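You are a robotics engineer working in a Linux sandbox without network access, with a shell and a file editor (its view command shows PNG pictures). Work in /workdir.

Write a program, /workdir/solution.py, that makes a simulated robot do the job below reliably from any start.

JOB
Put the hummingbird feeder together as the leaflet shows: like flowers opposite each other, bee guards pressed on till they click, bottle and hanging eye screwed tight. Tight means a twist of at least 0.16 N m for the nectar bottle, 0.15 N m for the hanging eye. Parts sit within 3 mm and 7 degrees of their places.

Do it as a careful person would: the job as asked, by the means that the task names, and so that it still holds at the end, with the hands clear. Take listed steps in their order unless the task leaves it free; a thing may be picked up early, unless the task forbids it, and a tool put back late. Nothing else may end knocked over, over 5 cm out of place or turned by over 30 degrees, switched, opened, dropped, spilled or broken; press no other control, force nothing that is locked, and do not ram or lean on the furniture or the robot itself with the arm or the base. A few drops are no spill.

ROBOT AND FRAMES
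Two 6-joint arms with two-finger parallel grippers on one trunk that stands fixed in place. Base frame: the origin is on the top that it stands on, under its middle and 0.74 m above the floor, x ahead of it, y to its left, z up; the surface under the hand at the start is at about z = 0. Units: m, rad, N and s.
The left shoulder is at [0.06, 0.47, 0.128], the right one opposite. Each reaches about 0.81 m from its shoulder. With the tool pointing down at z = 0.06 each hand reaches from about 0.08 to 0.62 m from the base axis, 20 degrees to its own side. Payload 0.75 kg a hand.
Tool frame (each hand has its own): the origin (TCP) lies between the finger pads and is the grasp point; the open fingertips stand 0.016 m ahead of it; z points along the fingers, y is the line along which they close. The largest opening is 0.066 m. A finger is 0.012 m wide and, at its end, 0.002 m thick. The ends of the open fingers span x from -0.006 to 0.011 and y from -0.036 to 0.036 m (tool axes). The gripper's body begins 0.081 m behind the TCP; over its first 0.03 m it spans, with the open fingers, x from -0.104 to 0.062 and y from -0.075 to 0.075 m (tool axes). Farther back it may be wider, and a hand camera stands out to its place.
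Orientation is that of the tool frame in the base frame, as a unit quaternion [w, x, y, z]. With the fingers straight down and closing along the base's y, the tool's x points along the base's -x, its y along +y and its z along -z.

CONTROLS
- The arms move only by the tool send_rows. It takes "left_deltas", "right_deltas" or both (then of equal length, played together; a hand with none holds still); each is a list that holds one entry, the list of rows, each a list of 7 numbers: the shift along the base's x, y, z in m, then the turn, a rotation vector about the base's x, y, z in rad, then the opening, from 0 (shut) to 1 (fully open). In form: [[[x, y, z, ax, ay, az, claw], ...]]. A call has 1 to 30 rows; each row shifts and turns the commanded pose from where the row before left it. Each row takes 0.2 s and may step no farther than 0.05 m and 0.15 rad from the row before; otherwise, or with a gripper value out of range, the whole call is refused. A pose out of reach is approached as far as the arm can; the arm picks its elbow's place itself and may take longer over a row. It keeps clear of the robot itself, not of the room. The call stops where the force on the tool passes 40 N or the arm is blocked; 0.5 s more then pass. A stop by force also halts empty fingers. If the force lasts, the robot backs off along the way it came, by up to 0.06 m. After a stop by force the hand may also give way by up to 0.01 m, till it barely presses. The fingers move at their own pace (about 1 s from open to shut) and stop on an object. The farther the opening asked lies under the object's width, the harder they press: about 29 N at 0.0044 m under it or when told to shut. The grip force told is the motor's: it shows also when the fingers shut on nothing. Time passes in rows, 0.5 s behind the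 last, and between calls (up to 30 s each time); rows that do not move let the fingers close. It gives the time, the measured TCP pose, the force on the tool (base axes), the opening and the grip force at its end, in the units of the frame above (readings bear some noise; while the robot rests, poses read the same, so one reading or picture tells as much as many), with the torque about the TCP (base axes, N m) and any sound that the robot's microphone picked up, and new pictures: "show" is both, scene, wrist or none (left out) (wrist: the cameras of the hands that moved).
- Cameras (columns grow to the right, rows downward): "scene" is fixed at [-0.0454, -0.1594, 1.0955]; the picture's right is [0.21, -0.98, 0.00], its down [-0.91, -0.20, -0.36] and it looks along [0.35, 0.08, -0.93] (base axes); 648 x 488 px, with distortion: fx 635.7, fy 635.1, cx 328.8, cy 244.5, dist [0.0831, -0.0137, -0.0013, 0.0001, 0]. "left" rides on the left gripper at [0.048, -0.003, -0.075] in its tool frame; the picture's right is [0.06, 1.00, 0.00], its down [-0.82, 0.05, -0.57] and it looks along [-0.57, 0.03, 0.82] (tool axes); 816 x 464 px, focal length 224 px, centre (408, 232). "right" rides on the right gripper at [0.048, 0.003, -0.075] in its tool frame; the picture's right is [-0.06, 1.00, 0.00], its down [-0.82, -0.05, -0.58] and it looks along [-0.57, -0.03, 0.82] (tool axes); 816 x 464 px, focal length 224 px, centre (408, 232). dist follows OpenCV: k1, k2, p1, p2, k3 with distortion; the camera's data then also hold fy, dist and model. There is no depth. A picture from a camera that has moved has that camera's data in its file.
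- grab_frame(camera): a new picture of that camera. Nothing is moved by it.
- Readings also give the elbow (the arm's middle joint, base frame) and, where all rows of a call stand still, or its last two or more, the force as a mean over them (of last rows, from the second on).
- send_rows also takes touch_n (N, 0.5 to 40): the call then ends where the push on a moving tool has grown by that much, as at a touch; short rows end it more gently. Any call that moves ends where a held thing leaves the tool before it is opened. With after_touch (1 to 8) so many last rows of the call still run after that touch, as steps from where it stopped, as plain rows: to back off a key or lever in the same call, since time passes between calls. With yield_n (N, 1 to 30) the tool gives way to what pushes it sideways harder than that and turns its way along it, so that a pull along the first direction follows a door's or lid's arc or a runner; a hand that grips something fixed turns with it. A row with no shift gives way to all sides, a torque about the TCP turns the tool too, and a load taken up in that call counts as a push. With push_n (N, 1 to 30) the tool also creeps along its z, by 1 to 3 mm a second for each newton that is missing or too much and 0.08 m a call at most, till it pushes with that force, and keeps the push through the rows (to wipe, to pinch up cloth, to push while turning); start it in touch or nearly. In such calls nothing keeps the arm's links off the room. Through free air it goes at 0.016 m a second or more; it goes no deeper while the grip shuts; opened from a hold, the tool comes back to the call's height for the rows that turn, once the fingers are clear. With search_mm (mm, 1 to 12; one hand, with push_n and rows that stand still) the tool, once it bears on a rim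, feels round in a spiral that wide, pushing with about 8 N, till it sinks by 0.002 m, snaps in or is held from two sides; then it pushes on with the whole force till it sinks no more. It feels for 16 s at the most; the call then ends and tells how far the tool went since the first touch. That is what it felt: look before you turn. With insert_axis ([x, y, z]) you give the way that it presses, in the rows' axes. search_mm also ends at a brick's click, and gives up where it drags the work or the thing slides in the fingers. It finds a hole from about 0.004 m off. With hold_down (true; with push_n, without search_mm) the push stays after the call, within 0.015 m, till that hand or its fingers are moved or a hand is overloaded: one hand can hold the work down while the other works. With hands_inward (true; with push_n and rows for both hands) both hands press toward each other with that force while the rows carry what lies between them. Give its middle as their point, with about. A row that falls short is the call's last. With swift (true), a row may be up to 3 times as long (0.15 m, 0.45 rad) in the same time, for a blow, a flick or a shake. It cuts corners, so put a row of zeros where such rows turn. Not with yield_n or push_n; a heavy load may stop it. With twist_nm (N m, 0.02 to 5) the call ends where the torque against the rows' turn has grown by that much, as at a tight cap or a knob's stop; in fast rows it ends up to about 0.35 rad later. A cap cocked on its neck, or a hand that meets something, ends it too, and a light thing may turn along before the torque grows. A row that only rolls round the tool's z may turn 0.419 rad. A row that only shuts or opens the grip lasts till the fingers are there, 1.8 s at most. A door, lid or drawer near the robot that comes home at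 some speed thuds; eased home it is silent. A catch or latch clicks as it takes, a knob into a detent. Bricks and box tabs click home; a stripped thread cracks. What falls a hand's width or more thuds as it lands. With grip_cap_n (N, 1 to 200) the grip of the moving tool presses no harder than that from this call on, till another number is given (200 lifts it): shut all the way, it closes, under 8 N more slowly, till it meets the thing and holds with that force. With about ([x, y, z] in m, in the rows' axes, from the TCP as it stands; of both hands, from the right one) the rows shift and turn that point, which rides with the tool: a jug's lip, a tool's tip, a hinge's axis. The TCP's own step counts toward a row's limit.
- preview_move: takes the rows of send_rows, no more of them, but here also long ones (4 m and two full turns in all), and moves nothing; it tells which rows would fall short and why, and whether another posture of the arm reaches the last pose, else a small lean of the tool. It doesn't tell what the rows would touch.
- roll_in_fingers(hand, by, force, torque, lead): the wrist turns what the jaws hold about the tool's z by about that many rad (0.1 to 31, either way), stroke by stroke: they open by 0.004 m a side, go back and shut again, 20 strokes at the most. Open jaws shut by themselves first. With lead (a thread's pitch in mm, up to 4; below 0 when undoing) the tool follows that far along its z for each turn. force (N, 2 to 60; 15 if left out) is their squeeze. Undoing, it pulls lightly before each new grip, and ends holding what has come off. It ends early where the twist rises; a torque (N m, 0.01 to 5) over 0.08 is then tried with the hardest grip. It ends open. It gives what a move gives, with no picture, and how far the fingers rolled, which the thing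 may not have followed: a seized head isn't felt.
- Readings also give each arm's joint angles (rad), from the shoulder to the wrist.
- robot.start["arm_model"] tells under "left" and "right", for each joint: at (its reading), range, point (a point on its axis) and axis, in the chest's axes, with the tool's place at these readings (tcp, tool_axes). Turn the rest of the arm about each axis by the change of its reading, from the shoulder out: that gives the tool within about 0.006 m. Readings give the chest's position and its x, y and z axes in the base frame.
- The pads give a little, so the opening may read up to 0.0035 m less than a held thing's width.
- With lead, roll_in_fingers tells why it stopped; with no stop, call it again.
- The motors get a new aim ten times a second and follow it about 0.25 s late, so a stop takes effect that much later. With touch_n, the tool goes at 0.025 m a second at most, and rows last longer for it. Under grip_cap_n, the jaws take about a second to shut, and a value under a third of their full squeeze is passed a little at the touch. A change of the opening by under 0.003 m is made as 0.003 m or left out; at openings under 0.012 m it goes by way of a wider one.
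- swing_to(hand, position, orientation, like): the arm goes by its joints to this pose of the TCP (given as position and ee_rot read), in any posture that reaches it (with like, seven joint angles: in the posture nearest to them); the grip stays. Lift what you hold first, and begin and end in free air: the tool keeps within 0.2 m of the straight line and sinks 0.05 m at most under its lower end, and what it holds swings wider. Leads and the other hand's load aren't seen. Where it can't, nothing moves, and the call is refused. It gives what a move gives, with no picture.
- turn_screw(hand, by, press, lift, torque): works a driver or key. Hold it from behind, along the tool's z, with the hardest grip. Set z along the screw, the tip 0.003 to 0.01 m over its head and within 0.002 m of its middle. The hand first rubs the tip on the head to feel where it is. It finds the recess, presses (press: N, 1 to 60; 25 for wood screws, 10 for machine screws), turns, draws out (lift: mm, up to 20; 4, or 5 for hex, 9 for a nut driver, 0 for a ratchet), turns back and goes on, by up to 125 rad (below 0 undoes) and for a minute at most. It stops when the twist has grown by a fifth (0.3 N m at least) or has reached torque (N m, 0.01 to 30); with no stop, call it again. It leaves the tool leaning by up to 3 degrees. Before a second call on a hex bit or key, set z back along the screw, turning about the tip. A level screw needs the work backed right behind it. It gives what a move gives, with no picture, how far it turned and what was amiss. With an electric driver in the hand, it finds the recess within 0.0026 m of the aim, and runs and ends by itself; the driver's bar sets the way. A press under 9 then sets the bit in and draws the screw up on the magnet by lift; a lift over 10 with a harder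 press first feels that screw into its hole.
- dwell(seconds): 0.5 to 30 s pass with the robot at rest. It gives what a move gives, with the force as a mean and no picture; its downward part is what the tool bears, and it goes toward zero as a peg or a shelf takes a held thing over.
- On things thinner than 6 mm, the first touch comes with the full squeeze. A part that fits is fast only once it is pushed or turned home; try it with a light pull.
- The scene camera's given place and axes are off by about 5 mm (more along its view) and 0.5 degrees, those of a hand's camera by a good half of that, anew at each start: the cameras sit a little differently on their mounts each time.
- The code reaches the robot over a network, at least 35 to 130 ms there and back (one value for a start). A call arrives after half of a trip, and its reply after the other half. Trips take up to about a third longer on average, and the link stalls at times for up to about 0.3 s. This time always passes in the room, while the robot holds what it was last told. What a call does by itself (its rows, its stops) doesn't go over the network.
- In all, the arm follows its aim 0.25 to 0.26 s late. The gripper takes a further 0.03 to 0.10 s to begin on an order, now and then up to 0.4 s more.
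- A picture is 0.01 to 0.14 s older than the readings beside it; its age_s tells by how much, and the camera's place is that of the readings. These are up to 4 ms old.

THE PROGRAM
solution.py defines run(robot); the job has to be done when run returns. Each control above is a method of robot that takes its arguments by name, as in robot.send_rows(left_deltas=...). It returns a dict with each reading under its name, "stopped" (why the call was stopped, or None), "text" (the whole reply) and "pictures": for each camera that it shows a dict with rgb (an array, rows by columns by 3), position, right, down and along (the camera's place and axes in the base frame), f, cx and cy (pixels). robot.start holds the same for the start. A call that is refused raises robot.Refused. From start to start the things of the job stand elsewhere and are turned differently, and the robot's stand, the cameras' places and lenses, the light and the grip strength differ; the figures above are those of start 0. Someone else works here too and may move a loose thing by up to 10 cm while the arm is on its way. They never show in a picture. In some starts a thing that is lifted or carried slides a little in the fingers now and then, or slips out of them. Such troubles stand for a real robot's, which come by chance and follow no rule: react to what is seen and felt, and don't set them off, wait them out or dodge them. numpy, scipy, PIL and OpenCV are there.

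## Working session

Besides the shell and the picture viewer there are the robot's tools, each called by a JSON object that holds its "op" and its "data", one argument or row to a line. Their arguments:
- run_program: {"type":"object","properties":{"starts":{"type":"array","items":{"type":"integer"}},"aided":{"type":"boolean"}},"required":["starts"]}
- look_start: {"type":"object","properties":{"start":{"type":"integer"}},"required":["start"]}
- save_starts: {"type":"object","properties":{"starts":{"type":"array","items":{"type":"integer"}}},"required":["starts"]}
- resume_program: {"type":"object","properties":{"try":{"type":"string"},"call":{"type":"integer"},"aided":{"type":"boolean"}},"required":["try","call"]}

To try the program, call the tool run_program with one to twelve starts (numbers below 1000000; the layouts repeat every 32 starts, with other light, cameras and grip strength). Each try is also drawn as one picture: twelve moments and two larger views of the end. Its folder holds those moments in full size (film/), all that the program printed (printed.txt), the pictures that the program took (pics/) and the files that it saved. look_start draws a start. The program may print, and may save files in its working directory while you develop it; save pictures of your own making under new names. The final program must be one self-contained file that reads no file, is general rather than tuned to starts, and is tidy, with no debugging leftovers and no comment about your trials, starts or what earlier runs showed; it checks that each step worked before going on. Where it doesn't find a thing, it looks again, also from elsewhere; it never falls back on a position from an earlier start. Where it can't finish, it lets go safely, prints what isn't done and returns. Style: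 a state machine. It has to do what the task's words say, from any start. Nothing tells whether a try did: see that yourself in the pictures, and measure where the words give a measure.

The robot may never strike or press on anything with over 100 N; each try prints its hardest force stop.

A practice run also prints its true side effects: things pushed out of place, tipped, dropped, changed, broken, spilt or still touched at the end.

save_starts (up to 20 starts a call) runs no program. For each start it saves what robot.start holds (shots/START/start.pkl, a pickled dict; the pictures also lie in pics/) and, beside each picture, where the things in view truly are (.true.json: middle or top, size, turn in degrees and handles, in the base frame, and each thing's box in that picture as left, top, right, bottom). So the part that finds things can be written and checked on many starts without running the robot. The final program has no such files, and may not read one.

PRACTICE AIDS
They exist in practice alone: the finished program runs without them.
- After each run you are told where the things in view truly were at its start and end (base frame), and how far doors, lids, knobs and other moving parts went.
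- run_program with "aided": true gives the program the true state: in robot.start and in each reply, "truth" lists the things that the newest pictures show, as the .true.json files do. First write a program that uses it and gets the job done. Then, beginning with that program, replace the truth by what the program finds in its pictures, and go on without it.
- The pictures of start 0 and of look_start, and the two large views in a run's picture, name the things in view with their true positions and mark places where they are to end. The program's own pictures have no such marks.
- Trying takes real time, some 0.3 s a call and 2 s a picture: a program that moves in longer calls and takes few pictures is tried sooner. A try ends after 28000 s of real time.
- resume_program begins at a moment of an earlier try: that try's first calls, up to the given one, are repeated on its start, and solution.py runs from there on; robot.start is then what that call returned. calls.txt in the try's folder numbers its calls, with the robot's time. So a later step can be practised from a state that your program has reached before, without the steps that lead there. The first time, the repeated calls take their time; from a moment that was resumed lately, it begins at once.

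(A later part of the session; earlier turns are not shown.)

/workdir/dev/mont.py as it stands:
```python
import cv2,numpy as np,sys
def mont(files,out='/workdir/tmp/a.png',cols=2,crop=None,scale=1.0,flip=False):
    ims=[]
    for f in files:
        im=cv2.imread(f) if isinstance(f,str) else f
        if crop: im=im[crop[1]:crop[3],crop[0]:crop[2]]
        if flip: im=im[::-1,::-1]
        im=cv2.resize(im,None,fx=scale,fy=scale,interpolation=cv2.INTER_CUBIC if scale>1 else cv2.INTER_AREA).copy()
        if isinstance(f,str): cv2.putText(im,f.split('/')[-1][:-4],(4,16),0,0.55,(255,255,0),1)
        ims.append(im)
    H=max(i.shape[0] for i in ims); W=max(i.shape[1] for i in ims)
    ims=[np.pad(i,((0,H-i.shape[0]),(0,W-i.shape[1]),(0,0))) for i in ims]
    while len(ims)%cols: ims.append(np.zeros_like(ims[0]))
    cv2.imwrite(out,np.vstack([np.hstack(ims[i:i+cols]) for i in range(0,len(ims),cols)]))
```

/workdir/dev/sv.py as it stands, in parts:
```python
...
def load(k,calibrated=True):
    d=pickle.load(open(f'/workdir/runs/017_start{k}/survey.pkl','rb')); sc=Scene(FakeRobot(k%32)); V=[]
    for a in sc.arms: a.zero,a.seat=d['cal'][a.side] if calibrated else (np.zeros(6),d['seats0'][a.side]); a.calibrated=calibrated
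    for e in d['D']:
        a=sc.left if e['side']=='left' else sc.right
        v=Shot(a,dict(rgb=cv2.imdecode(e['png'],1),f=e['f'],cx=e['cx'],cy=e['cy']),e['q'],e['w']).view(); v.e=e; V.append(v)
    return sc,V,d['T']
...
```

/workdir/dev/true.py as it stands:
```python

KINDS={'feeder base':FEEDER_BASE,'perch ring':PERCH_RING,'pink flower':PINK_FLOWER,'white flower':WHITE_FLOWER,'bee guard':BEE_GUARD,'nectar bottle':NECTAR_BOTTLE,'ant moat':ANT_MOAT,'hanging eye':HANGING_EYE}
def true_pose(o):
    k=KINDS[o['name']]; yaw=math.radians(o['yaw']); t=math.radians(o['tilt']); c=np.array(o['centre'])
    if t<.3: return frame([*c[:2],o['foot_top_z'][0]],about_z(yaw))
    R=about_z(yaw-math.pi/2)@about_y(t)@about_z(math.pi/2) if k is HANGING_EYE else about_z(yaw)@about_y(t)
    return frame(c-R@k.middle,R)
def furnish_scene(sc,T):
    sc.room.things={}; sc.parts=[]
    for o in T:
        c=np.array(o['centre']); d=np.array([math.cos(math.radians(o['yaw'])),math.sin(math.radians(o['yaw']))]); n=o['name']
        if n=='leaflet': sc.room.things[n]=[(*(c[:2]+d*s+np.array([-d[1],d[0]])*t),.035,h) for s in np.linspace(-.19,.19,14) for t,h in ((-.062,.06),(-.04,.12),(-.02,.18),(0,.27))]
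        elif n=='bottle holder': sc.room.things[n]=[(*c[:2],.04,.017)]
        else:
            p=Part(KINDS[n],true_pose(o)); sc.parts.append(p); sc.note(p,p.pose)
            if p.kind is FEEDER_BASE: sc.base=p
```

```bash
cd /workdir; grep -v "     fit \|   !" runs/020_start7/log.txt | cut -c1-175 | sed -n 1,260p
```

```text
#45 calibrated left 8 misfit 1.60 [  0.   -1.7  16.  -12.5   0.3 -37.7   1.   -0.3  -1.5   4.8   9.    1. ]
#62 calibrated right 8 misfit 1.61 [ -0.   -0.4   9.6 -19.2 -12.9 -35.2  -0.7  -0.8  -4.4   4.6   4.5  -0.5]
#65 base [185.8 -19.9] 73 T(187 -19 z0 yaw73 tilt0) [np.float64(-1.7), np.float64(9.4)]
#65 survey bas(184 -21) per(193 287) bot(38 -223 lying) ant(421 -457) pin(431 -317) pin(266 -240) whi(282 -158) whi(391 -27) bee(211 -352) bee(266 -359) bee(302 -496) bee(43 -
#65 TAKE perch ring left score 4.0 [193.2 287.3] -> [184.  -21.1  29.5] tilts 0 0
#68   seen [192.8 287.1] T(194 284 z0 yaw74 tilt0)
#70   seen [194.  287.2] T(194 284 z0 yaw74 tilt0)
#74   held [ 0.2 -1.5  0.9] w 0.0033 28.1 T(195 284 z24 yaw74 tilt0)
#77     settled 1 [-0.4  0.2 -1.5]
#79     settled 1 [-0.3  0.1  0. ]
#80   let go [183.  -16.6  28.2] [ 0.  -2.1  4.7]
#83   ON perch ring T(187 -22 z12 yaw-108 tilt0) T(188 -22 z0 yaw72 tilt0)
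#83 TAKE base right score 3.4 [182.9 -16.5] -> [170. -60.   0.] tilts 0 0
#86   seen [185.5 -23.7] T(188 -22 z0 yaw72 tilt0)
#88   seen [185.4 -24.9] T(188 -22 z0 yaw72 tilt0)
#92   held [ 1.3  0.4 -2.4] w 0.0485 27.9 T(186 -26 z15 yaw72 tilt1)
#95   let go [171.  -60.5   0.9] [1.4 5.4 8.6]
#98   seen [170.9 -60.9] T(173 -60 z0 yaw70 tilt0)
#98 TAKE pink flower right score 4.8 [ 266.  -240.4] -> [124.  -83.4  55. ] tilts 0 0
#100   seen [ 267.9 -242.6] T(269 -241 z0 yaw-83 tilt0)
#102   seen [ 267.7 -241.3] T(269 -241 z0 yaw-83 tilt0)
#104     settled 1 [ 0.5  0.6 -0.1]
#107   held [ 0.5  1.1 -0.9] w 0.0347 12.5 T(269 -241 z26 yaw-84 tilt0)
#113     settled 4 [-0.2 -0.4 -0.3]
#118     sunk 4 [ -1.3  -2.6 -12.3] dq [ 1.6 28.3  4.8  1.5 -2.7  0.6] short -1.7  0.9
#118   in [-1.  -2.6 -9.8] [-2.5 -6.   0.9]
#119   let go [122.7 -84.5  35.6] [0.1 3.  5.5]
#122   ON pink flower T(127 -83 z34 yaw-31 tilt0) T(173 -60 z0 yaw71 tilt0)
#122 TAKE white flower right score 4.8 [ 282.3 -158.2] -> [148.2 -14.5  55. ] tilts 0 0
#124   seen [ 283.1 -159.6] T(283 -158 z0 yaw-127 tilt0)
#126   seen [ 282.6 -158.6] T(283 -158 z0 yaw-127 tilt0)
#130   held [-0.8  1.  -0.5] w 0.0347 13.0 T(283 -157 z24 yaw-127 tilt0)
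#135     settled 3 [-0.1 -0.4 -0.4]
#140     sunk 4 [ -1.3  -1.7 -11.8] dq [ 0.5 23.3  3.3  3.8 -2.1  1.8] short -0.4  5.3
#140   in [-1.4 -2.2 -8.3] [0.8 4.6 5.3]
#141   let go [147.6 -13.2  35.7] [-0.6  2.5  6.1]
#144   ON white flower T(149 -14 z34 yaw-119 tilt0) T(173 -61 z0 yaw71 tilt0)
#144 TAKE pink flower right score 4.8 [ 431.9 -317.2] -> [218.2 -37.3  55. ] tilts 0 0
#146   seen [ 431.1 -318.5] T(431 -317 z0 yaw166 tilt0)
#148   seen [ 430.7 -317.7] T(431 -317 z0 yaw166 tilt0)
#152   held [-1.7  1.  -1.3] w 0.0343 12.9 T(429 -317 z26 yaw166 tilt0)
#157     settled 3 [-0.5  0.1 -0.2]
#161     sunk 3 [ -0.7  -1.8 -10.5] dq [ 1.4 18.8  6.4 -3.  -5.8  1.7] short 0.3  0.3
#161   in [-0.8 -1.2 -7.7] [-1.4 -4.4  0.3]
#162   let go [216.6 -37.6  35.3] [1.6 3.3 5.6]
#165   ON pink flower T(218 -36 z34 yaw79 tilt0) T(171 -61 z0 yaw71 tilt0)
#165 TAKE white flower right score 4.4 [391.5 -27.7] -> [ 194.9 -107.9   55. ] tilts 0 0
#167   seen [393.  -28.9] T(394 -29 z0 yaw-22 tilt0)
#169   seen [391.9 -28.8] T(394 -29 z0 yaw-22 tilt0)
#171     settled 1 [-0.7 -0.7 -0.9]
#174   held [ 0.6  1.4 -2.4] w 0.0343 12.6 T(393 -29 z22 yaw-22 tilt0)
#179     settled 3 [ 0.2  0.2 -0.2]
#182     settled 2 [-0.1  0.6 -0.5]
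#187     sunk 5 [ -1.6  -4.  -16.6] dq [-1.9 38.5  7.3  4.4 -2.  11.7] short -5.1  1.2
#187   in [ -1.8  -3.4 -13.2] [-1.7 -6.5  1.2]
#188   let go [ 194.4 -110.6   36.1] [0.1 2.3 6.1]
#191   ON white flower T(195 -109 z34 yaw-3 tilt0) T(170 -61 z0 yaw71 tilt0)
#191 TAKE bee guard right score 4.3 [ 211.5 -352.5] -> [123.8 -86.6  55. ] tilts 0 0
#193   seen [ 211.5 -353.2] T(212 -352 z0 yaw-72 tilt0)
#195   seen [ 211.1 -353.5] T(212 -352 z0 yaw-72 tilt0)
#199   held [-2.6  0.2 -0.8] w 0.0149 17.4 T(212 -351 z27 yaw-72 tilt1)
#203     settled 2 [ 0.6  0.2 -0.6]
#206     sunk 3 [-1.4 -3.4 -9.4] dq [ 2.1 16.4 11.3  0.3 -6.3  7.9] short -0.0  3.2
#206   in [-0.8 -2.9 -6. ] [-1.1 -7.6  3.2]
#206   let go [120.7 -88.4  47.7] [-1.1 -7.6  3.2]
#209   ON bee guard T(123 -86 z48 yaw104 tilt0) T(170 -62 z0 yaw72 tilt0)
#213     settled 1 [-0.8  0.5  1.4]
#214     bear 4 [118.1 -88.6  78.9] roll -2.21 lag -0.002 [-0.9  3.2  6. ] -0.06 0.0
#215     bear 10 [118.5 -89.2  77.3] roll -2.21 lag -0.001 [-0.4  3.3 13.8] -0.1 0.0
#216     bear 15 [118.3 -89.5  76.3] roll -2.21 lag 0.001 [ 0.   6.7 13.9] -0.01 0.0
#217     bear 0 [118.3 -89.6  76.5] roll -2.22 lag 0.005 [-1.2 -2.4 -5. ] 0.01 0.0
#218 TAKE bee guard right score 4.6 [ 266.8 -359.3] -> [ 192.4 -109.8   55. ] tilts 0 0
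#220   seen [ 265.9 -360.2] T(267 -359 z0 yaw-130 tilt0)
#222   seen [ 265.5 -359.9] T(267 -359 z0 yaw-130 tilt0)
#226   held [-1.4  0.2 -0.6] w 0.0145 16.4 T(269 -359 z24 yaw-130 tilt0)
#231     settled 3 [-0.4  0.5  0.1]
#235     sunk 4 [ -1.7  -2.2 -11.2] dq [ 1.7 23.7  8.1  1.2 -7.5  0.7] short -1.0  5.7
#235   in [-2.  -1.4 -7.1] [-0.8 -3.8  5.7]
#235   let go [ 191.8 -112.2   47.3] [-0.8 -3.8  5.7]
#238   ON bee guard T(193 -111 z48 yaw143 tilt0) T(170 -63 z0 yaw71 tilt0)
#242     settled 1 [0.1 0.4 0.9]
#243     bear 4 [ 194.2 -113.9   77.5] roll 2.29 lag -0.001 [0.3 1.7 5.9] 0.11 0.0
#244     bear 10 [ 194.2 -113.9   77.2] roll 2.29 lag 0.001 [ 0.8  0.6 10.8] 0.04 0.0
#245     bear 15 [ 193.9 -114.4   76. ] roll 2.29 lag 0.002 [ 2.9  7.2 17.3] -0.06 0.0
#246     bear 0 [ 193.9 -114.4   76.1] roll 2.29 lag -0.001 [ 1.4  1.6 -2.1] 0.02 0.0
#247 TAKE bee guard right score 4.6 [ 303.  -496.4] -> [215.5 -41.2  55. ] tilts 0 0
#249   seen [ 302.4 -499.1] T(303 -498 z0 yaw-87 tilt0)
#251   seen [ 302.4 -497.6] T(303 -498 z0 yaw-87 tilt0)
#255   held [-1.8  0.3 -0.9] w 0.0145 17.3 T(302 -498 z26 yaw-87 tilt0)
#260     settled 3 [-0.  -0.7 -0.8]
#266     sunk 6 [-3.4 -0.2 -5.5] dq [ 5.  14.6 -4.2  4.6  8.7  7.7] short 3.6 borne 14.8
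#271     settled 2 [-0.1  0.4  0.3]
#276     sunk 5 [ -2.   -1.8 -10.2] dq [ 2.  21.9  0.6  1.8  4.6  1.2] short 0.1  3.7
#276   in [-2.  -1.1 -5.9] [ -4.8 -13.9   3.7]
#276   let go [214.2 -41.5  50.1] [ -4.8 -13.9   3.7]
#279   ON bee guard T(215 -41 z47 yaw-43 tilt21) T(170 -63 z0 yaw71 tilt0)
#283     settled 1 [-0.1  0.2  1.5]
#284     bear 4 [218.3 -38.6  77.2] roll 0.73 lag 0.001 [0.8 4.7 8.8] 0.04 0.0
#285     bear 10 [218.3 -38.6  76.9] roll 0.74 lag -0.006 [ 2.7  5.4 15. ] -0.02 0.0
#286     bear 15 [218.4 -38.8  75.9] roll 0.74 lag -0.006 [ 3.5  7.8 20.9] 0.03 0.0
#287     bear 0 [218.4 -38.9  76.1] roll 0.74 lag -0.006 [3.7 7.5 0.5] 0.03 0.0
#288 TAKE bee guard right score 4.8 [  43.8 -134.7] -> [145.5 -17.7  55. ] tilts 0 0
#290   seen [  42.4 -128.9] T(44 -129 z0 yaw-106 tilt0)
#292   seen [  43.6 -129.8] T(44 -129 z0 yaw-106 tilt0)
#294     settled 1 [-0.8  0.3  0.3]
#297   held [-0.7  0.2 -0.4] w 0.0149 17.0 T(43 -127 z27 yaw-107 tilt1)
#304     settled 5 [ 0.5 -0.1 -0.6]
#307     sunk 3 [ -1.   -1.8 -10.3] dq [ 1.7 18.5  6.  -0.5 -4.9  7.1] short -0.8  0.5
#307   in [-0.5 -1.6 -6.8] [-0.6 -8.   0.5]
#307   let go [143.4 -16.8  47.8] [-0.6 -8.   0.5]
#310   ON bee guard T(146 -17 z48 yaw-68 tilt0) T(169 -64 z0 yaw71 tilt0)
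#314     settled 1 [0.3 0.7 0.7]
#315     bear 4 [142.4 -14.2  77.7] roll -0.67 lag 0.000 [0.7 2.  7.1] 0.0 0.0
#316     bear 10 [142.4 -14.4  77.4] roll -0.67 lag -0.001 [ 0.6  1.3 12.3] 0.01 0.0
#317     bear 15 [142.1 -14.3  76.4] roll -0.67 lag -0.001 [ 2.2 10.  19.8] 0.01 0.0
#318     bear 0 [142.2 -14.5  76.5] roll -0.67 lag 0.001 [ 0.6  3.  -2.7] 0.02 0.0
#319 TAKE bottle right score 4.7 [  38.8 -223.7] -> [ 215. -255.   -0.] tilts 45 45
#321   seen [  37.  -219.7] T(39 -219 z-1 yaw-170 tilt91)
#323   seen [  39. -219.] T(39 -219 z-1 yaw-170 tilt91)
#325   seen [  39.  -219.4] T(39 -219 z-1 yaw-170 tilt91)
#329   held [ 0.8 -0.  -2.1] w 0.0554 28.0 T(38 -219 z24 yaw-81 tilt90)
#332   let go [ 215.2 -257.5   -0.7] [ 3.9 -0.3  6.4]
#335   seen [ 216.6 -258.5] T(218 -257 z0 yaw-43 tilt0)
#335 TAKE bottle right score 5.1 [ 216.6 -258.5] -> [167.4 -64.3  47. ] tilts 0 0
#337   seen [ 217.1 -257.9] T(218 -257 z0 yaw-43 tilt0)
#339   seen [ 217.  -257.9] T(218 -257 z0 yaw-43 tilt0)
#343   held [-0.3  0.2  1.1] w 0.0558 28.0 T(217 -258 z28 yaw-43 tilt1)
#347     settled 2 [0.4 0.  0.3]
#352     settled 4 [-0.1 -0.2  0.5]
#356     sunk 4 [ -0.9   0.5 -10.7] dq [-2.1 21.3  6.2  9.8 -6.7 -2.4] short -0.2  0.4
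#356   in [-2.3 -0.5 -4.2] [-1.2 -7.4  0.4]
#357     bear 9 [166.8 -65.4 145. ] roll -2.26 lag -0.001 [ 5.   7.  17.9] 0.04 0.0558
#359     bear 9 [165.9 -64.7 142.3] roll 2.69 lag 0.010 [ 1.   3.6 15.4] 0.05 0.0558
#360     bear 0 [165.8 -64.8 142.4] roll 2.70 lag -0.009 [2.9 5.8 4.6] 0.03 0.0558
#363     bear 0 [163.8 -64.8 143. ] roll -2.68 lag -0.017 [3.2 6.1 3.5] -0.03 0.0657
#365     bear 9 [163.7 -64.7 142.9] roll -2.69 lag 0.001 [ 0.4  1.  14.7] 0.12 0.0558
#367     bear 9 [164.5 -64.3 139.3] roll 2.69 lag 0.008 [-0.4  0.1 14.1] 0.08 0.0558
#368     bear 0 [164.3 -64.3 139.3] roll 2.70 lag -0.007 [1.1 2.4 4.4] -0.02 0.0558
#371     bear 0 [164.3 -65.4 138.8] roll -2.69 lag -0.011 [-0.7 -1.7  1.3] -0.02 0.0657
#373     bear 9 [164.1 -65.2 138.7] roll -2.69 lag -0.001 [ 1.4  3.  23.4] 0.0 0.0554
#375     bear 9 [164.5 -65.  135. ] roll 2.69 lag 0.013 [ 2.1  7.7 24.4] 0.04 0.0554
#376     bear 0 [164.5 -64.9 135.1] roll 2.69 lag -0.006 [-1.1 -4.7  3.4] -0.04 0.0554
#379     bear 0 [163.7 -65.8 136.3] roll -2.68 lag -0.010 [-1.1 -6.8 -2. ] -0.01 0.0653
#381     bear 9 [163.5 -65.3 136.2] roll -2.69 lag 0.000 [ 0.   0.6 19.6] 0.06 0.0554
#382     bear 9 [166.6 -63.8 134.4] roll 0.27 lag 2.425 [1.  1.8 2.2] -0.17 0.0554
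#384     bear 14 [166.  -64.8 134.4] roll 0.27 lag 0.001 [-1.3 -3.  13.2] 0.01 0.0554
#385     bear 14 [166.  -64.9 134.4] roll 0.27 lag 0.013 [ 0.2  0.1 15.9] 0.13 0.0554
#386     bear 14 [166.  -64.9 134.4] roll 0.27 lag 0.023 [-0.2 -1.5 13.7] 0.19 0.0554
#387     bear 14 [166.  -65.  134.4] roll 0.28 lag 0.025 [ 0.8  1.2 17.7] 0.34 0.0554
#388     bear 14 [166.  -65.  134.4] roll 0.29 lag 0.027 [ 0.   1.1 17.5] 0.31 0.0554
#389     bear 14 [166.  -65.  134.4] roll 0.30 lag 0.028 [ 1.2  0.8 16.7] 0.36 0.0554
#390     bear 14 [166.  -65.  134.4] roll 0.31 lag 0.031 [-0.1  1.2 18.5] 0.31 0.0554
#391     bear 14 [166.  -65.1 134.4] roll 0.32 lag 0.034 [ 1.4  0.4 18.6] 0.35 0.0554
#392     bear 14 [166.  -65.1 134.3] roll 0.34 lag 0.026 [ 0.9  0.4 16.9] 0.35 0.0554
#393     bear 19 [166.  -65.2 134.3] roll 0.34 lag -0.002 [-0.2  1.3 22. ] 0.03 0.0554
#394     bear 19 [165.8 -65.2 134.3] roll 0.34 lag 0.008 [ 0.6 -1.5 19.4] 0.15 0.0554
#395     bear 19 [165.8 -65.3 134.3] roll 0.35 lag 0.018 [-1.1 -6.4 16.2] 0.23 0.0554
#396     bear 19 [166.  -65.6 134.3] roll 0.35 lag 0.024 [-1.  -7.1 16.7] 0.32 0.0554
#397     bear 19 [165.9 -65.7 134.2] roll 0.36 lag 0.027 [ 2.5  4.1 24.9] 0.35 0.0554
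#398     bear 19 [166.  -65.8 134.2] roll 0.37 lag 0.029 [ 2.6  4.8 25.6] 0.4 0.0554
#399     bear 19 [166.  -65.8 134.2] roll 0.38 lag 0.032 [ 2.5  5.4 26.1] 0.39 0.0554
#400     bear 19 [166.  -65.8 134.2] roll 0.40 lag 0.025 [ 2.2  5.9 26.7] 0.38 0.0554
#401     bear 19 [166.  -65.9 134.2] roll 0.41 lag 0.027 [ 1.9  5.1 26.1] 0.4 0.0554
#402     bear 24 [166.  -65.9 134.1] roll 0.41 lag 0.000 [-0.6  0.6 24.6] 0.05 0.0554
#403     bear 24 [166.  -66.  134.1] roll 0.41 lag 0.009 [ 0.8  1.8 25.2] 0.15 0.0554
#404     bear 24 [165.9 -66.  134.1] roll 0.41 lag 0.021 [ 1.9  2.6 28.2] 0.24 0.0554
#405     bear 24 [165.9 -66.1 134.1] roll 0.42 lag 0.028 [ 0.   0.8 26. ] 0.33 0.0554
#406     bear 24 [165.9 -66.1 134.1] roll 0.43 lag 0.026 [ 0.1  1.8 26.4] 0.34 0.0554
#407     bear 24 [165.8 -66.1 134.1] roll 0.44 lag 0.032 [ 0.3  2.1 26.2] 0.51 0.0554
#408     bear 24 [165.8 -66.4 134.1] roll 0.45 lag 0.032 [-0.4 -4.  22.6] 0.46 0.0554
#409     bear 24 [165.8 -66.8 134. ] roll 0.46 lag 0.035 [-1.4 -3.6 23. ] 0.5 0.0554
#410     bear 24 [165.8 -67.  133.9] roll 0.46 lag 0.041 [-0.1 -0.8 25.6] 0.57 0.0554
#411     bear 0 [165.7 -67.  134.2] roll 0.47 lag -0.002 [ -3.  -12.2  -0.8] 0.05 0.0554
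#411   let go [164.9 -67.1  31.9] [ -3.  -12.2  -0.8]
#414   ON bottle T(165 -68 z34 yaw22 tilt0) T(165 -68 z0 yaw69 tilt0)
#414 TAKE ant moat right score 3.8 [ 421.1 -458. ] -> [165.3 -66.3 175. ] tilts 0 0
#416   seen [ 419.1 -459.1] T(420 -460 z0 yaw129 tilt0)
#418   seen [ 419.4 -459.3] T(420 -460 z0 yaw129 tilt0)
#422   held [-1.2  0.3 -0.3] w 0.0545 10.3 T(418 -459 z23 yaw129 tilt0)
#429     settled 5 [ 0.7 -0.1 -0.6]
#433     sunk 4 [ -0.7   1.4 -11.6] dq [ 2.7 21.4  9.3 -0.2 -9.1  2.2] short -0.2  6.2
#433   in [-0.4  0.4 -8.2] [0.9 1.9 6.2]
#434   let go [162.7 -68.2 157.8] [ 4.7 15.   4. ]
#437   ON ant moat T(164 -67 z156 yaw-17 tilt0) T(164 -68 z0 yaw69 tilt0)
#437 TAKE hanging eye right score 2.8 [405.4  94.8] -> [ 260.  -225.     0.2] tilts 39 65
#440   seen [406.5  93.8] T(409 95 z-9 yaw9 tilt104)
#442   seen [405.9  96.2] T(409 95 z-9 yaw9 tilt104)
#444   seen [406.3  95.1] T(409 95 z-9 yaw9 tilt104)
#448   held [-4.5 -0.6  3. ] w 0.0327 24.6 T(410 96 z6 yaw11 tilt104)
#452   let go [ 263.2 -224.4    0. ] [-8.6 -2.1  4.6]
#455   seen [ 262.6 -225. ] T(268 -227 z0 yaw-145 tilt0)
#455 TAKE hanging eye right score 5.0 [ 262.6 -225. ] -> [165.3 -66.3 175. ] tilts 0 0
#457   seen [ 265.7 -227.4] T(268 -227 z0 yaw-145 tilt0)
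#459   seen [ 264.8 -229.1] T(268 -227 z0 yaw-145 tilt0)
#463   held [-2.   0.9 -2.1] w 0.0059 28.6 T(269 -227 z29 yaw-145 tilt0)
#468     settled 3 [-0.5  0.1 -0.1]
#471     sunk 3 [-0.1  0.8 -7.9] dq [  0.6   9.6  12.9   0.4 -12.6   0.2] short -1.0  5.0
#471   in [-1.  -0.1 -4. ] [1.  1.4 5. ]
#472     bear 9 [164.5 -67.  208. ] roll -2.52 lag 0.001 [ 4.  14.8 21.7] 0.01 0.0059
#474     bear 9 [162.2 -67.1 206.9] roll 2.69 lag 0.008 [ 1.5 10.2 17.6] 0.03 0.0059
#475     bear 0 [162.2 -67.4 207. ] roll 2.69 lag -0.001 [ 0.9  4.3 -0.2] -0.02 0.0059
#477     bear 0 [162.  -68.8 207.3] roll -0.44 lag -0.008 [1.5 6.  2.2] -0.01 0.0459
#479     bear 9 [162.3 -68.8 207.2] roll -0.45 lag -0.001 [-0.2  5.5 12.8] -0.03 0.003
#480     bear 9 [165.5 -70.1 206.7] roll 2.69 lag 0.006 [ 3.3  6.9 21.1] 0.08 0.003
#481     bear 0 [164.9 -69.9 206.8] roll 2.70 lag -0.003 [2.3 7.  0.3] 0.01 0.003
#483     bear 0 [162.1 -69.8 207.3] roll -0.43 lag -0.013 [ 0.1 -1.2 -1.9] -0.01 0.0459
#485     bear 9 [162.2 -69.9 207.3] roll -0.44 lag -0.000 [-1.   2.9 15.9] 0.0 0.0059
#486     bear 9 [162.  -67.1 206.5] roll 2.69 lag 0.006 [ 2.3 11.8 21.6] 0.05 0.0059
#487     bear 0 [162.  -67.2 206.6] roll 2.70 lag -0.003 [2.6 8.5 3.5] 0.0 0.0059
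#489     bear 0 [161.5 -69.6 207.3] roll -0.44 lag -0.007 [-0.8 -3.6 -3.5] 0.02 0.0462
#491     bear 9 [162.  -69.5 207.2] roll -0.44 lag -0.002 [-0.4 -5.3  8.2] 0.03 0.0033
#492     bear 9 [162.4 -69.6 206.6] roll 2.70 lag 0.001 [ 1.   1.4 16.2] 0.07 0.0033
#493     bear 0 [162.7 -69.  206.8] roll 2.70 lag -0.004 [ 1.3  4.  -0.7] 0.02 0.0033
#495     bear 0 [161.3 -70.7 208.1] roll -0.43 lag -0.008 [-2.3 -8.1 -5.5] -0.05 0.0459
#497     bear 9 [161.  -70.9 207.8] roll -0.43 lag 0.000 [ -3.6 -13.7   2.7] 0.02 0.0059
#498     bear 9 [160.9 -65.9 207.2] roll 2.70 lag 0.003 [ 1.5 10.6 15.8] 0.06 0.0059
#499     bear 0 [161.1 -67.6 207.6] roll 2.70 lag -0.004 [ 1.   6.5 -1.5] -0.03 0.0059
#501     bear 0 [160.9 -70.1 207.5] roll -0.44 lag -0.009 [-2.8 -9.  -7.3] -0.05 0.0459
#503     bear 9 [162.1 -70.9 207.8] roll -0.44 lag 0.000 [ -3.8 -12.8   4.1] 0.02 0.004
#504     bear 9 [163.1 -69.2 207.3] roll 2.70 lag 0.004 [ 1.  -1.8  9.8] 0.04 0.004
#505     bear 0 [163.  -69.1 207.5] roll 2.70 lag -0.007 [ 0.3 -2.7 -5.4] 0.04 0.004
#507     bear 0 [160.7 -70.  208.5] roll -0.44 lag -0.010 [-2.4 -8.6 -5.6] -0.04 0.0459
#509     bear 9 [159.5 -70.9 207.8] roll -0.44 lag -0.002 [ -4.2 -12.3   1.9] 0.0 0.004
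#510     bear 9 [161.2 -70.1 207.4] roll 2.70 lag 0.004 [-3.3 -9.5  2.9] 0.04 0.004
#511     bear 0 [161.9 -69.3 207.4] roll 2.70 lag -0.004 [-0.4 -4.9 -6.3] -0.04 0.004
#513     bear 0 [162.6 -71.3 211. ] roll -0.44 lag -0.010 [ -2.1 -12.8  -7.7] -0.03 0.0465
#515     bear 9 [162.6 -71.1 210.9] roll -0.44 lag 0.001 [ -3.6 -12.1   2.3] 0.01 0.0059
#516     bear 9 [160.9 -68.8 210.5] roll 0.85 lag 1.849 [-0.9 -5.6 -0.5] -0.05 0.0059
#518     bear 14 [160.8 -69.2 210.3] roll 0.84 lag 0.007 [ 1.4 13.  26. ] -0.04 0.0059
#519     bear 14 [160.7 -69.3 210.2] roll 0.84 lag 0.016 [-1.5 -2.6 16.2] 0.05 0.0059
#520     bear 14 [160.7 -69.3 210.1] roll 0.86 lag 0.015 [-0.7 -1.1 17.5] 0.12 0.0059
#521     bear 14 [160.7 -69.5 210.4] roll 0.86 lag 0.020 [-3.6 -5.1 13. ] 0.13 0.0059
#522     bear 14 [160.7 -69.7 210.4] roll 0.88 lag 0.020 [-4.5 -9.9  9.5] 0.14 0.0059
#523     bear 14 [160.8 -69.6 210.4] roll 0.89 lag 0.020 [-1.4  0.8 19.6] 0.16 0.0059
#524     bear 14 [160.9 -69.6 210.4] roll 0.89 lag 0.028 [-1.1  0.6 19.5] 0.22 0.0059
#525     bear 14 [161.2 -70.  210.3] roll 0.91 lag 0.025 [-3.5 -9.5 10.4] 0.26 0.0059
#526     bear 14 [161.5 -69.9 210.2] roll 0.92 lag 0.022 [-0.3  1.6 18.8] 0.28 0.0059
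#527     bear 19 [161.5 -69.9 210.2] roll 0.92 lag 0.003 [-1.3 -2.5 21.4] 0.09 0.0059
#528     bear 19 [161.5 -69.9 210.2] roll 0.92 lag 0.015 [-1.7 -0.9 22. ] 0.1 0.0059
#529     bear 19 [161.5 -69.9 210.2] roll 0.92 lag 0.023 [ 0.2 -0.5 22.5] 0.27 0.0059
#530     bear 19 [161.5 -69.9 210.1] roll 0.93 lag 0.023 [-0.8 -0.1 21.9] 0.35 0.0059
#531     bear 19 [161.5 -69.9 210.1] roll 0.95 lag 0.024 [ 0.4 -1.5 22.9] 0.34 0.0063
#532     bear 19 [161.5 -69.9 210.1] roll 0.95 lag 0.032 [-2.1 -0.2 22.9] 0.35 0.0063
#533     bear 19 [161.5 -69.9 210.1] roll 0.97 lag 0.027 [-1.5 -0.1 22. ] 0.37 0.0063
#534     bear 19 [161.6 -69.9 210.1] roll 0.97 lag 0.034 [-2.   0.7 23.6] 0.37 0.0063
#535     bear 19 [161.6 -69.9 210.1] roll 0.99 lag 0.031 [-1.2  0.  21.6] 0.34 0.0063
#536     bear 24 [161.6 -69.9 210. ] roll 0.98 lag 0.008 [ 1.5  9.2 33.9] 0.11 0.0059
#537     bear 24 [161.6 -69.9 209.9] roll 0.98 lag 0.020 [-1.4  0.2 27.6] 0.21 0.0059
#538     bear 24 [161.6 -69.9 209.7] roll 0.99 lag 0.024 [-0.5  2.8 28.2] 0.27 0.0059
#539     bear 24 [161.7 -69.9 209.7] roll 0.99 lag 0.030 [ 1.5 10.1 34.1] 0.38 0.0063
#540     bear 24 [161.6 -70.1 209.6] roll 1.00 lag 0.036 [-2.6 -1.5 24. ] 0.4 0.0063
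#541     bear 24 [161.6 -70.  209.5] roll 1.02 lag 0.031 [ 1.4  8.4 34.6] 0.41 0.0063
#542     bear 24 [161.6 -70.1 209.4] roll 1.03 lag 0.033 [-1.  -1.9 23.9] 0.42 0.0063
#543     bear 24 [161.6 -70.2 209.4] roll 1.04 lag 0.033 [ 0.2  6.  31.7] 0.42 0.0063
#544     bear 24 [161.6 -70.2 209.4] roll 1.05 lag 0.035 [-0.2  6.2 32.8] 0.41 0.0063
#545     bear 0 [162.1 -70.9 209.6] roll 1.04 lag 0.008 [ -4.4 -11.4 -10.3] 0.0 0.0059
#546     bear 0 [162.5 -71.2 209.8] roll 1.04 lag 0.003 [-2.7 -5.7 -6.3] -0.05 0.0059
#548     bear 0 [162.9 -68.3 208.8] roll -2.10 lag -0.005 [2.7 9.9 5.2] -0.02 0.0459
#550     bear 9 [163.3 -69.7 207.8] roll -2.10 lag -0.000 [ 0.1 -0.9 11.7] -0.08 0.004
#551     bear 9 [163.2 -70.7 207.5] roll -2.07 lag 4.775 [-1.5 -4.9  0.4] -0.01 0.004
```

```bash
cd /workdir; cat dev/lib.py | head -60; python3 - <<'E'
import pickle
d=pickle.load(open('runs/020_start3/rec.pkl','rb'))
last=None
for n,s in sorted(d['SHOTS'].items()):
    for o in s['truth'] or []:
        if 'bottle' in o['name'] and 'holder' not in o['name']:
            cur=(round(o['centre'][0]*200),round(o['centre'][1]*200),round(o['tilt']/3))
            if cur!=last: print(n,s['side'],o['centre'],o['tilt'])
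            last=cur
E
grep -v "     fit " runs/020_start3/log.txt | awk -F'[# ]' '$2>=245 && $2<=330' | cut -c1-200
```

```text
import glob,pickle,json,sys
sys.path.insert(0,'/workdir/dev')
from mont import mont
for _f in sorted(glob.glob('/workdir/src/[0-8]*.py')): exec(compile(open(_f).read(),_f,'exec'))
np.set_printoptions(precision=4, suppress=True, linewidth=200)
from scipy.optimize import least_squares
def campose(p): return frame(p['position'],Rotation.from_matrix(np.array([p['right'],p['down'],p['along']]).T).as_matrix())
def toolpose(r,h):
    w,x,y,z=r[h+'_ee_rot']; return frame(r[h+'_position'],Rotation.from_quat([x,y,z,w]).as_matrix())
def draw(view,items,scale=2,pad=25,box=None):
    im=cv2.resize(np.clip(view.rgb,0,255).astype(np.uint8)[:,:,::-1],None,fx=scale,fy=scale,interpolation=cv2.INTER_CUBIC); U=[]
    for shape,pose in items:
        P,n,r=view.contour(shape,pose); u=view.project(carry(pose,P)); U.append(u)
        for w in u: cv2.circle(im,tuple(np.round((w+.5)*scale*8-4).astype(int)),5,(255,255,0),-1,cv2.LINE_AA,3)
    U=np.vstack(U)
    if box is None:
        if not len(U): return im[:50,:50]
        box=np.r_[np.maximum(U.min(0)-pad,0),U.max(0)+pad]
    b=(np.array(box)*scale).astype(int); return im[b[1]:b[3],b[0]:b[2]]
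def sq(im,n=380):
    s=n/max(im.shape[:2]); return cv2.resize(im,None,fx=s,fy=s,interpolation=cv2.INTER_AREA if s<1 else cv2.INTER_CUBIC)
def refine_shape(make,s0,free,views,poses,doubt,reaches=(4,3,2,2),sig=3.0):
    """views with poses; optimise shape params (mm). Correspondences by nearest model vertex pairs."""
    s=dict(s0)
    for reach in reaches:
        sh=make(s); H=np.zeros((len(free),)*2); g=np.zeros(len(free))
        for i,v in enumerate(views):
            f=fit(v,sh,poses[i],doubt,(reach,2)); poses[i]=f.pose
            if not f.good(0.4): continue
            P,n,r=v.contour(sh,f.pose); u=v.project(carry(f.pose,P)); o,ok=v.edges(sh.colour,u,n,r,reach)
            P,n,u,o=P[ok],n[ok],u[ok],o[ok]
            allv=np.vstack(list(sh.solids)+list(sh.holes)); k=np.argmin(((P[:,None]-allv[None])**2).sum(-1),1)
            J=[]
            for nm in free:
                s2=make(dict(s,**{nm:s[nm]+0.01})); d=(np.vstack(list(s2.solids)+list(s2.holes))-allv)[k]
                J.append(np.sum((v.project(carry(f.pose,P+d))-u)*n,1)/0.01)
            mv=[np.broadcast_to(a,P.shape) for a in np.eye(3)]+[np.cross(a,P) for a in np.eye(3)]
            Jp=np.stack([np.sum((v.project(carry(f.pose,P+1e-5*m))-u)*n,1)/1e-5 for m in mv],1); J=np.stack(J,1)
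            w=1/(1+(o/(reach/2))**2)**2
            A=np.linalg.inv(Jp.T@(Jp*w[:,None])+np.diag(1/np.square(doubt))); Bm=J.T@(Jp*w[:,None])
            H+=J.T@(J*w[:,None])-Bm@A@Bm.T; g+=J.T@(w*o)-Bm@A@(Jp.T@(w*o))
        d=np.linalg.solve(H+np.eye(len(free))/sig**2,g+np.array([s0[n]-s[n] for n in free])/sig**2)
        for nm,x in zip(free,d): s[nm]+=x
    sd=np.sqrt(np.diag(np.linalg.inv(H+np.eye(len(free))/sig**2)))
    print({n:'%.2f+-%.2f'%(s[n],e) for n,e in zip(free,sd)})
    return s
exec(open('/workdir/dev/true.py').read())
class FakeRobot:
    def __init__(s,k): s.start=pickle.load(open(f'/workdir/shots/{k}/start.pkl','rb'))
def true_things(k):
    T=[]
    for c in ('scene','left','right'):
        for o in json.load(open(f'/workdir/shots/{k}/pics/000_{c}.true.json'))['things']:
            if not any(p['name']==o['name'] and p['centre']==o['centre'] for p in T): T.append(o)
    return T
def offline(k):
    sc=Scene(FakeRobot(k)); furnish_scene(sc,true_things(k)); return sc,Handling(sc)
5 left [0.368, -0.287, 0.076] 0
190 right [0.418, -0.332, 0.035] 99
192 right [0.466, -0.28, 0.029] 91
196 right [0.458, -0.288, 0.029] 91
418 right [0.453, -0.286, 0.05] 91
420 right [0.352, -0.236, 0.091] 8
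434 left [0.437, -0.107, 0.029] 91
#247     sunk 6 [ -1.   -2.3 -14.3] dq [  1.   24.4  10.8  -1.3 -11.    2.8] short -3.3  6.2
#247   in [-1.3 -1.7 -9.3] [-0.5 -2.3  6.2]
#247   let go [207.9 -35.9  46.7] [-0.5 -2.3  6.2]
#250   ON bee guard T(208 -36 z48 yaw-110 tilt0) T(242 -76 z0 yaw85 tilt0)
#255     settled 2 [-0.7  0.2 -1.9]
#256     bear 4 [205.3 -33.8  78.5] roll -1.10 lag -0.005 [1.7 2.  3.8] 0.08 0.0
#257     bear 10 [204.6 -34.9  76.8] roll -1.10 lag -0.005 [1.8 3.6 9.6] 0.01 0.0
#258     bear 15 [204.6 -34.9  76.6] roll -1.10 lag -0.007 [ 4.1 10.8 17.3] 0.0 0.0
#259     bear 20 [204.4 -35.2  76.3] roll -1.10 lag -0.008 [ 1.5  2.4 16. ] 0.01 0.0
#260     bear 25 [204.1 -35.7  75.7] roll -1.10 lag -0.010 [ 4.3 11.9 24.4] 0.03 0.0
#261     bear 29 [204.1 -35.8  75.6] roll -1.10 lag -0.008 [ 5.6 16.5 30.1] 0.0 0.0
#262     bear 33 [204.1 -35.9  75.6] roll -1.10 lag -0.008 [ 2.8 10.6 31.3] 0.01 0.0
#263     bear 0 [202.3 -34.5  77.3] roll -1.10 lag -0.007 [-2.2 -8.8 -4.7] -0.01 0.0
#264 TROUBLE a bee guard has not clicked
#294 survey bas(244 -74) bot(460 -287 lying) ant(423 -420) bee(375 -138) bee(-1 -211) bee(9 -262) han(339 156 lying)
#299     settled 2 [-0.1  0.3  0.4]
#300     bear 4 [204.  -34.1  77.5] roll -1.11 lag -0.000 [ 0.5 -1.2  3.5] -0.03 0.0
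#301     bear 10 [203.9 -34.3  75.7] roll -1.11 lag 0.003 [-2.4 -8.3  6.5] -0.08 0.0
#302     bear 15 [203.9 -34.3  75.6] roll -1.11 lag 0.003 [ 3.5  9.1 19.9] -0.05 0.0
#303    ! heard: snap
#303     bear 20 [204.  -33.9  75.6] roll -1.11 lag 0.003 [ 5.9 12.4 23.2] 0.04 0.0
#304     bear 0 [203.9 -33.9  75.7] roll -1.11 lag 0.003 [ 1.4  1.1 -2. ] -0.01 0.0
#305 TAKE bee guard right score 4.4 [   9.7 -262.6] -> [ 276.4 -115.6   55. ] tilts 0 0
#307   seen [   8.5 -261.6] T(8 -261 z0 yaw-98 tilt0)
#309   seen [   8.5 -261.7] T(8 -261 z0 yaw-98 tilt0)
#312     settled 2 [-0.5 -0.6 -0. ]
#315   held [-0.7  0.1  0.1] w 0.0145 19.9 T(6 -257 z28 yaw-98 tilt1)
#323     settled 6 [-1.1 -0.1 -0.8]
#328     sunk 5 [ -0.6  -0.8 -12.1] dq [-1.1 29.6 -0.6  3.  -2.4 -1.9] short -2.8  6.6
#328   in [-1.6 -0.6 -8.8] [2.4 3.9 6.6]
#328   let go [ 275.7 -117.3   47.4] [2.4 3.9 6.6]
```

```bash
cd /workdir; grep -v "     fit " runs/020_start3/log.txt | awk -F'[# ]' '$2>=165 && $2<=200' | cut -c1-200; grep -E "^#(18[0-9]|19[0-2]) " runs/020_start3/texts.txt | cut -c1-220; python3 - <<'E'
import pickle
d=pickle.load(open('runs/020_start3/rec.pkl','rb'))
for n,s in sorted(d['SHOTS'].items()):
  if 150<n<200:
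    for o in s['truth'] or []:
        if 'bottle' in o['name'] : print(n,o['name'],o['centre'],o['tilt'])
E
grep -v "     fit " runs/020_start3/log.txt | grep survey | cut -c1-400
```

```text
#166   ON white flower T(285 -43 z34 yaw-94 tilt0) T(244 -76 z0 yaw85 tilt0)
#166 TAKE white flower right score 4.8 [ 246.7 -253.7] -> [ 205.1 -108.9   55. ] tilts 0 0
#168   seen [ 246.8 -253.4] T(246 -253 z0 yaw80 tilt0)
#170   seen [ 246.5 -253.6] T(246 -253 z0 yaw80 tilt0)
#174   held [-1.6  0.7 -1. ] w 0.0344 15.4 T(246 -253 z25 yaw80 tilt0)
#178     settled 2 [-0.5  0.4  0.3]
#180     settled 1 [ 0.5 -0.1  1.3]
#184     sunk 4 [ -2.4  -1.1 -12.8] dq [  2.2  28.1   7.2   5.5 -10.2  -0.9] short 0.5  4.3
#184   in [-1.9 -0.9 -7.5] [-0.2  0.6  4.3]
#185   let go [ 204.1 -110.1   35.2] [1.7 2.8 6.2]
#188   ON white flower T(203 -110 z34 yaw-173 tilt0) T(244 -76 z0 yaw85 tilt0)
#188 TAKE pink flower right score 4.8 [ 345.8 -381.3] -> [ 277.6 -116.6   55. ] tilts 0 0
#190   seen [ 345.6 -380.4] T(344 -382 z0 yaw-97 tilt0)
#192   seen [ 345.6 -380.5] T(344 -382 z0 yaw-97 tilt0)
#196   held [ 0.8  0.8 -1.7] w 0.0344 15.2 T(343 -383 z24 yaw-97 tilt0)
#180 send_rows {'right_deltas': 8} [0.2022, -0.1114, 0.079] [1.9, 2.7, 6.2] [-0.38, 0.08, 0.05] 0.0344 14.8 []
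#181 send_rows {'right_deltas': 2} [0.2008, -0.1112, 0.0751] [1.8, 2.7, 6.3] [-0.35, 0.18, 0.02] 0.0344 15.3 []
#182 send_rows {'right_deltas': 2} [0.2001, -0.1117, 0.0711] [0.3, 0.2, 3.9] [-0.1, -0.05, 0.05] 0.0344 14.8 []
#183 send_rows {'right_deltas': 2} [0.2, -0.1123, 0.0673] [-0.9, -1.9, 1.7] [0.27, -0.23, 0.01] 0.0344 15.0 []
#184 send_rows {'right_deltas': 2} [0.1998, -0.1125, 0.0663] [-0.2, 0.6, 4.3] [-0.1, 0.06, 0.02] 0.0344 15.3 []
#185 send_rows {'right_deltas': 6} [0.2016, -0.1115, 0.053] [1.7, 2.8, 6.2] [-0.35, 0.2, 0.0] 0.0344 15.2 []
#186 send_rows {'right_deltas': 1} [0.2015, -0.1115, 0.053] [0.1, -0.1, -1.1] [0.07, 0.03, -0.04] 0.0435 0.1 []
#187 send_rows {'right_deltas': 4} [0.2008, -0.1117, 0.0702] [0.2, -1.5, -9.0] [0.38, -0.06, -0.01] 0.0435 0.2 []
#188 grab_frame {'camera': 'right'} [0.2008, -0.1117, 0.0702] [0.2, -1.5, -9.0] [0.38, -0.06, -0.01] 0.0435 0.2 []
#189 send_rows {'right_deltas': 10} [0.3403, -0.3788, 0.0842] [11.7, 4.2, -0.1] [-0.16, 0.35, 0.05] 0.0533 0.0 []
#190 grab_frame {'camera': 'right'} [0.3403, -0.3788, 0.0842] [11.7, 4.2, -0.1] [-0.16, 0.35, 0.05] 0.0533 0.0 []
#191 send_rows {'right_deltas': 2} [0.3424, -0.3788, 0.0412] [3.4, -1.2, 6.1] [-0.04, 0.34, 0.04] 0.0533 0.0 []
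#192 grab_frame {'camera': 'right'} [0.3424, -0.3788, 0.0412] [3.4, -1.2, 6.1] [-0.04, 0.34, 0.04] 0.0533 0.0 []
155 nectar bottle [0.368, -0.286, 0.076] 0
155 bottle holder [0.368, -0.287, 0.009] 0
166 nectar bottle [0.368, -0.286, 0.076] 0
166 bottle holder [0.368, -0.287, 0.009] 0
168 nectar bottle [0.368, -0.286, 0.076] 0
168 bottle holder [0.368, -0.287, 0.009] 0
170 nectar bottle [0.368, -0.286, 0.076] 0
170 bottle holder [0.368, -0.287, 0.009] 0
174 nectar bottle [0.368, -0.286, 0.076] 0
174 bottle holder [0.368, -0.287, 0.009] 0
176 nectar bottle [0.368, -0.286, 0.076] 0
176 bottle holder [0.368, -0.287, 0.009] 0
179 nectar bottle [0.368, -0.286, 0.076] 0
179 bottle holder [0.368, -0.287, 0.009] 0
188 nectar bottle [0.368, -0.286, 0.076] 0
188 bottle holder [0.368, -0.287, 0.009] 0
190 nectar bottle [0.418, -0.332, 0.035] 99
190 bottle holder [0.368, -0.286, 0.009] 0
192 nectar bottle [0.466, -0.28, 0.029] 91
192 bottle holder [0.368, -0.286, 0.009] 0
196 nectar bottle [0.458, -0.288, 0.029] 91
196 bottle holder [0.368, -0.286, 0.009] 0
199 nectar bottle [0.458, -0.288, 0.029] 91
199 bottle holder [0.368, -0.286, 0.009] 0
#65 survey bas(262 -36) per(119 197) ant(423 -421) pin(345 -381) pin(253 -425) whi(246 -253) whi(160 -227) bee(375 -138) bee(246 -482) bee(10 -262) bee(-1 -211) han(338 158 lying)
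#70 survey bas(262 -36) per(119 197) ant(424 -421) pin(345 -381) pin(253 -425) whi(246 -253) whi(160 -227) bee(375 -138) bee(246 -482) bee(10 -262) bee(-1 -211) han(338 158 lying)
#294 survey bas(244 -74) bot(460 -287 lying) ant(423 -420) bee(375 -138) bee(-1 -211) bee(9 -262) han(339 156 lying)
#457 survey bas(242 -80) bot(438 -106 lying) ant(423 -421) han(337 158 lying)
#486 survey bas(242 -80) bot(435 -106 lying) ant(423 -421) han(339 156 lying)
#515 survey bas(242 -76) bot(437 -106 lying) ant(423 -421) han(339 156 lying)
#544 survey bas(241 -76) bot(438 -106 lying) ant(424 -420) han(338 158 lying)
#573 survey bas(241 -76) bot(437 -106 lying) ant(424 -421) han(339 156 lying)
#602 survey bas(242 -76) bot(436 -106 lying) ant(423 -420) han(339 156 lying)
```

```bash
cd /workdir; ls runs/020_start3 | grep -v "^o0" ; ls runs/020_start3/pics | head -5; ls dev; cat dev/true.py | head -40
```

```text
calls.txt
film
film.png
log.txt
pics
printed.txt
rec.pkl
solution.py
texts.txt
000_left.json
000_left.png
000_right.json
000_right.png
000_scene.json
aid.py
b1.py
b2.py
ba.py
ba2.py
build.sh
c1.py
d1.py
d2.py
dry.py
dry2.sh
e1.py
e10.py
e11.py
e12.py
e13.py
e2.py
e3.py
e4.py
e5.py
e6.py
e7.py
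e8.py
e9.py
ed.py
full.py
g1.py
g2.py
g3.py
g4.py
g5.py
g6.py
k1.py
lib.py
m.py
mont.py
p1.py
p2.py
plot.py
sv.py
t.py
true.py
v1.py
xlib.py

KINDS={'feeder base':FEEDER_BASE,'perch ring':PERCH_RING,'pink flower':PINK_FLOWER,'white flower':WHITE_FLOWER,'bee guard':BEE_GUARD,'nectar bottle':NECTAR_BOTTLE,'ant moat':ANT_MOAT,'hanging eye':HANGING_EYE}
def true_pose(o):
    k=KINDS[o['name']]; yaw=math.radians(o['yaw']); t=math.radians(o['tilt']); c=np.array(o['centre'])
    if t<.3: return frame([*c[:2],o['foot_top_z'][0]],about_z(yaw))
    R=about_z(yaw-math.pi/2)@about_y(t)@about_z(math.pi/2) if k is HANGING_EYE else about_z(yaw)@about_y(t)
    return frame(c-R@k.middle,R)
def furnish_scene(sc,T):
    sc.room.things={}; sc.parts=[]
    for o in T:
        c=np.array(o['centre']); d=np.array([math.cos(math.radians(o['yaw'])),math.sin(math.radians(o['yaw']))]); n=o['name']
        if n=='leaflet': sc.room.things[n]=[(*(c[:2]+d*s+np.array([-d[1],d[0]])*t),.035,h) for s in np.linspace(-.19,.19,14) for t,h in ((-.062,.06),(-.04,.12),(-.02,.18),(0,.27))]
        elif n=='bottle holder': sc.room.things[n]=[(*c[:2],.04,.017)]
        else:
            p=Part(KINDS[n],true_pose(o)); sc.parts.append(p); sc.note(p,p.pose)
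            if p.kind is FEEDER_BASE: sc.base=p
```

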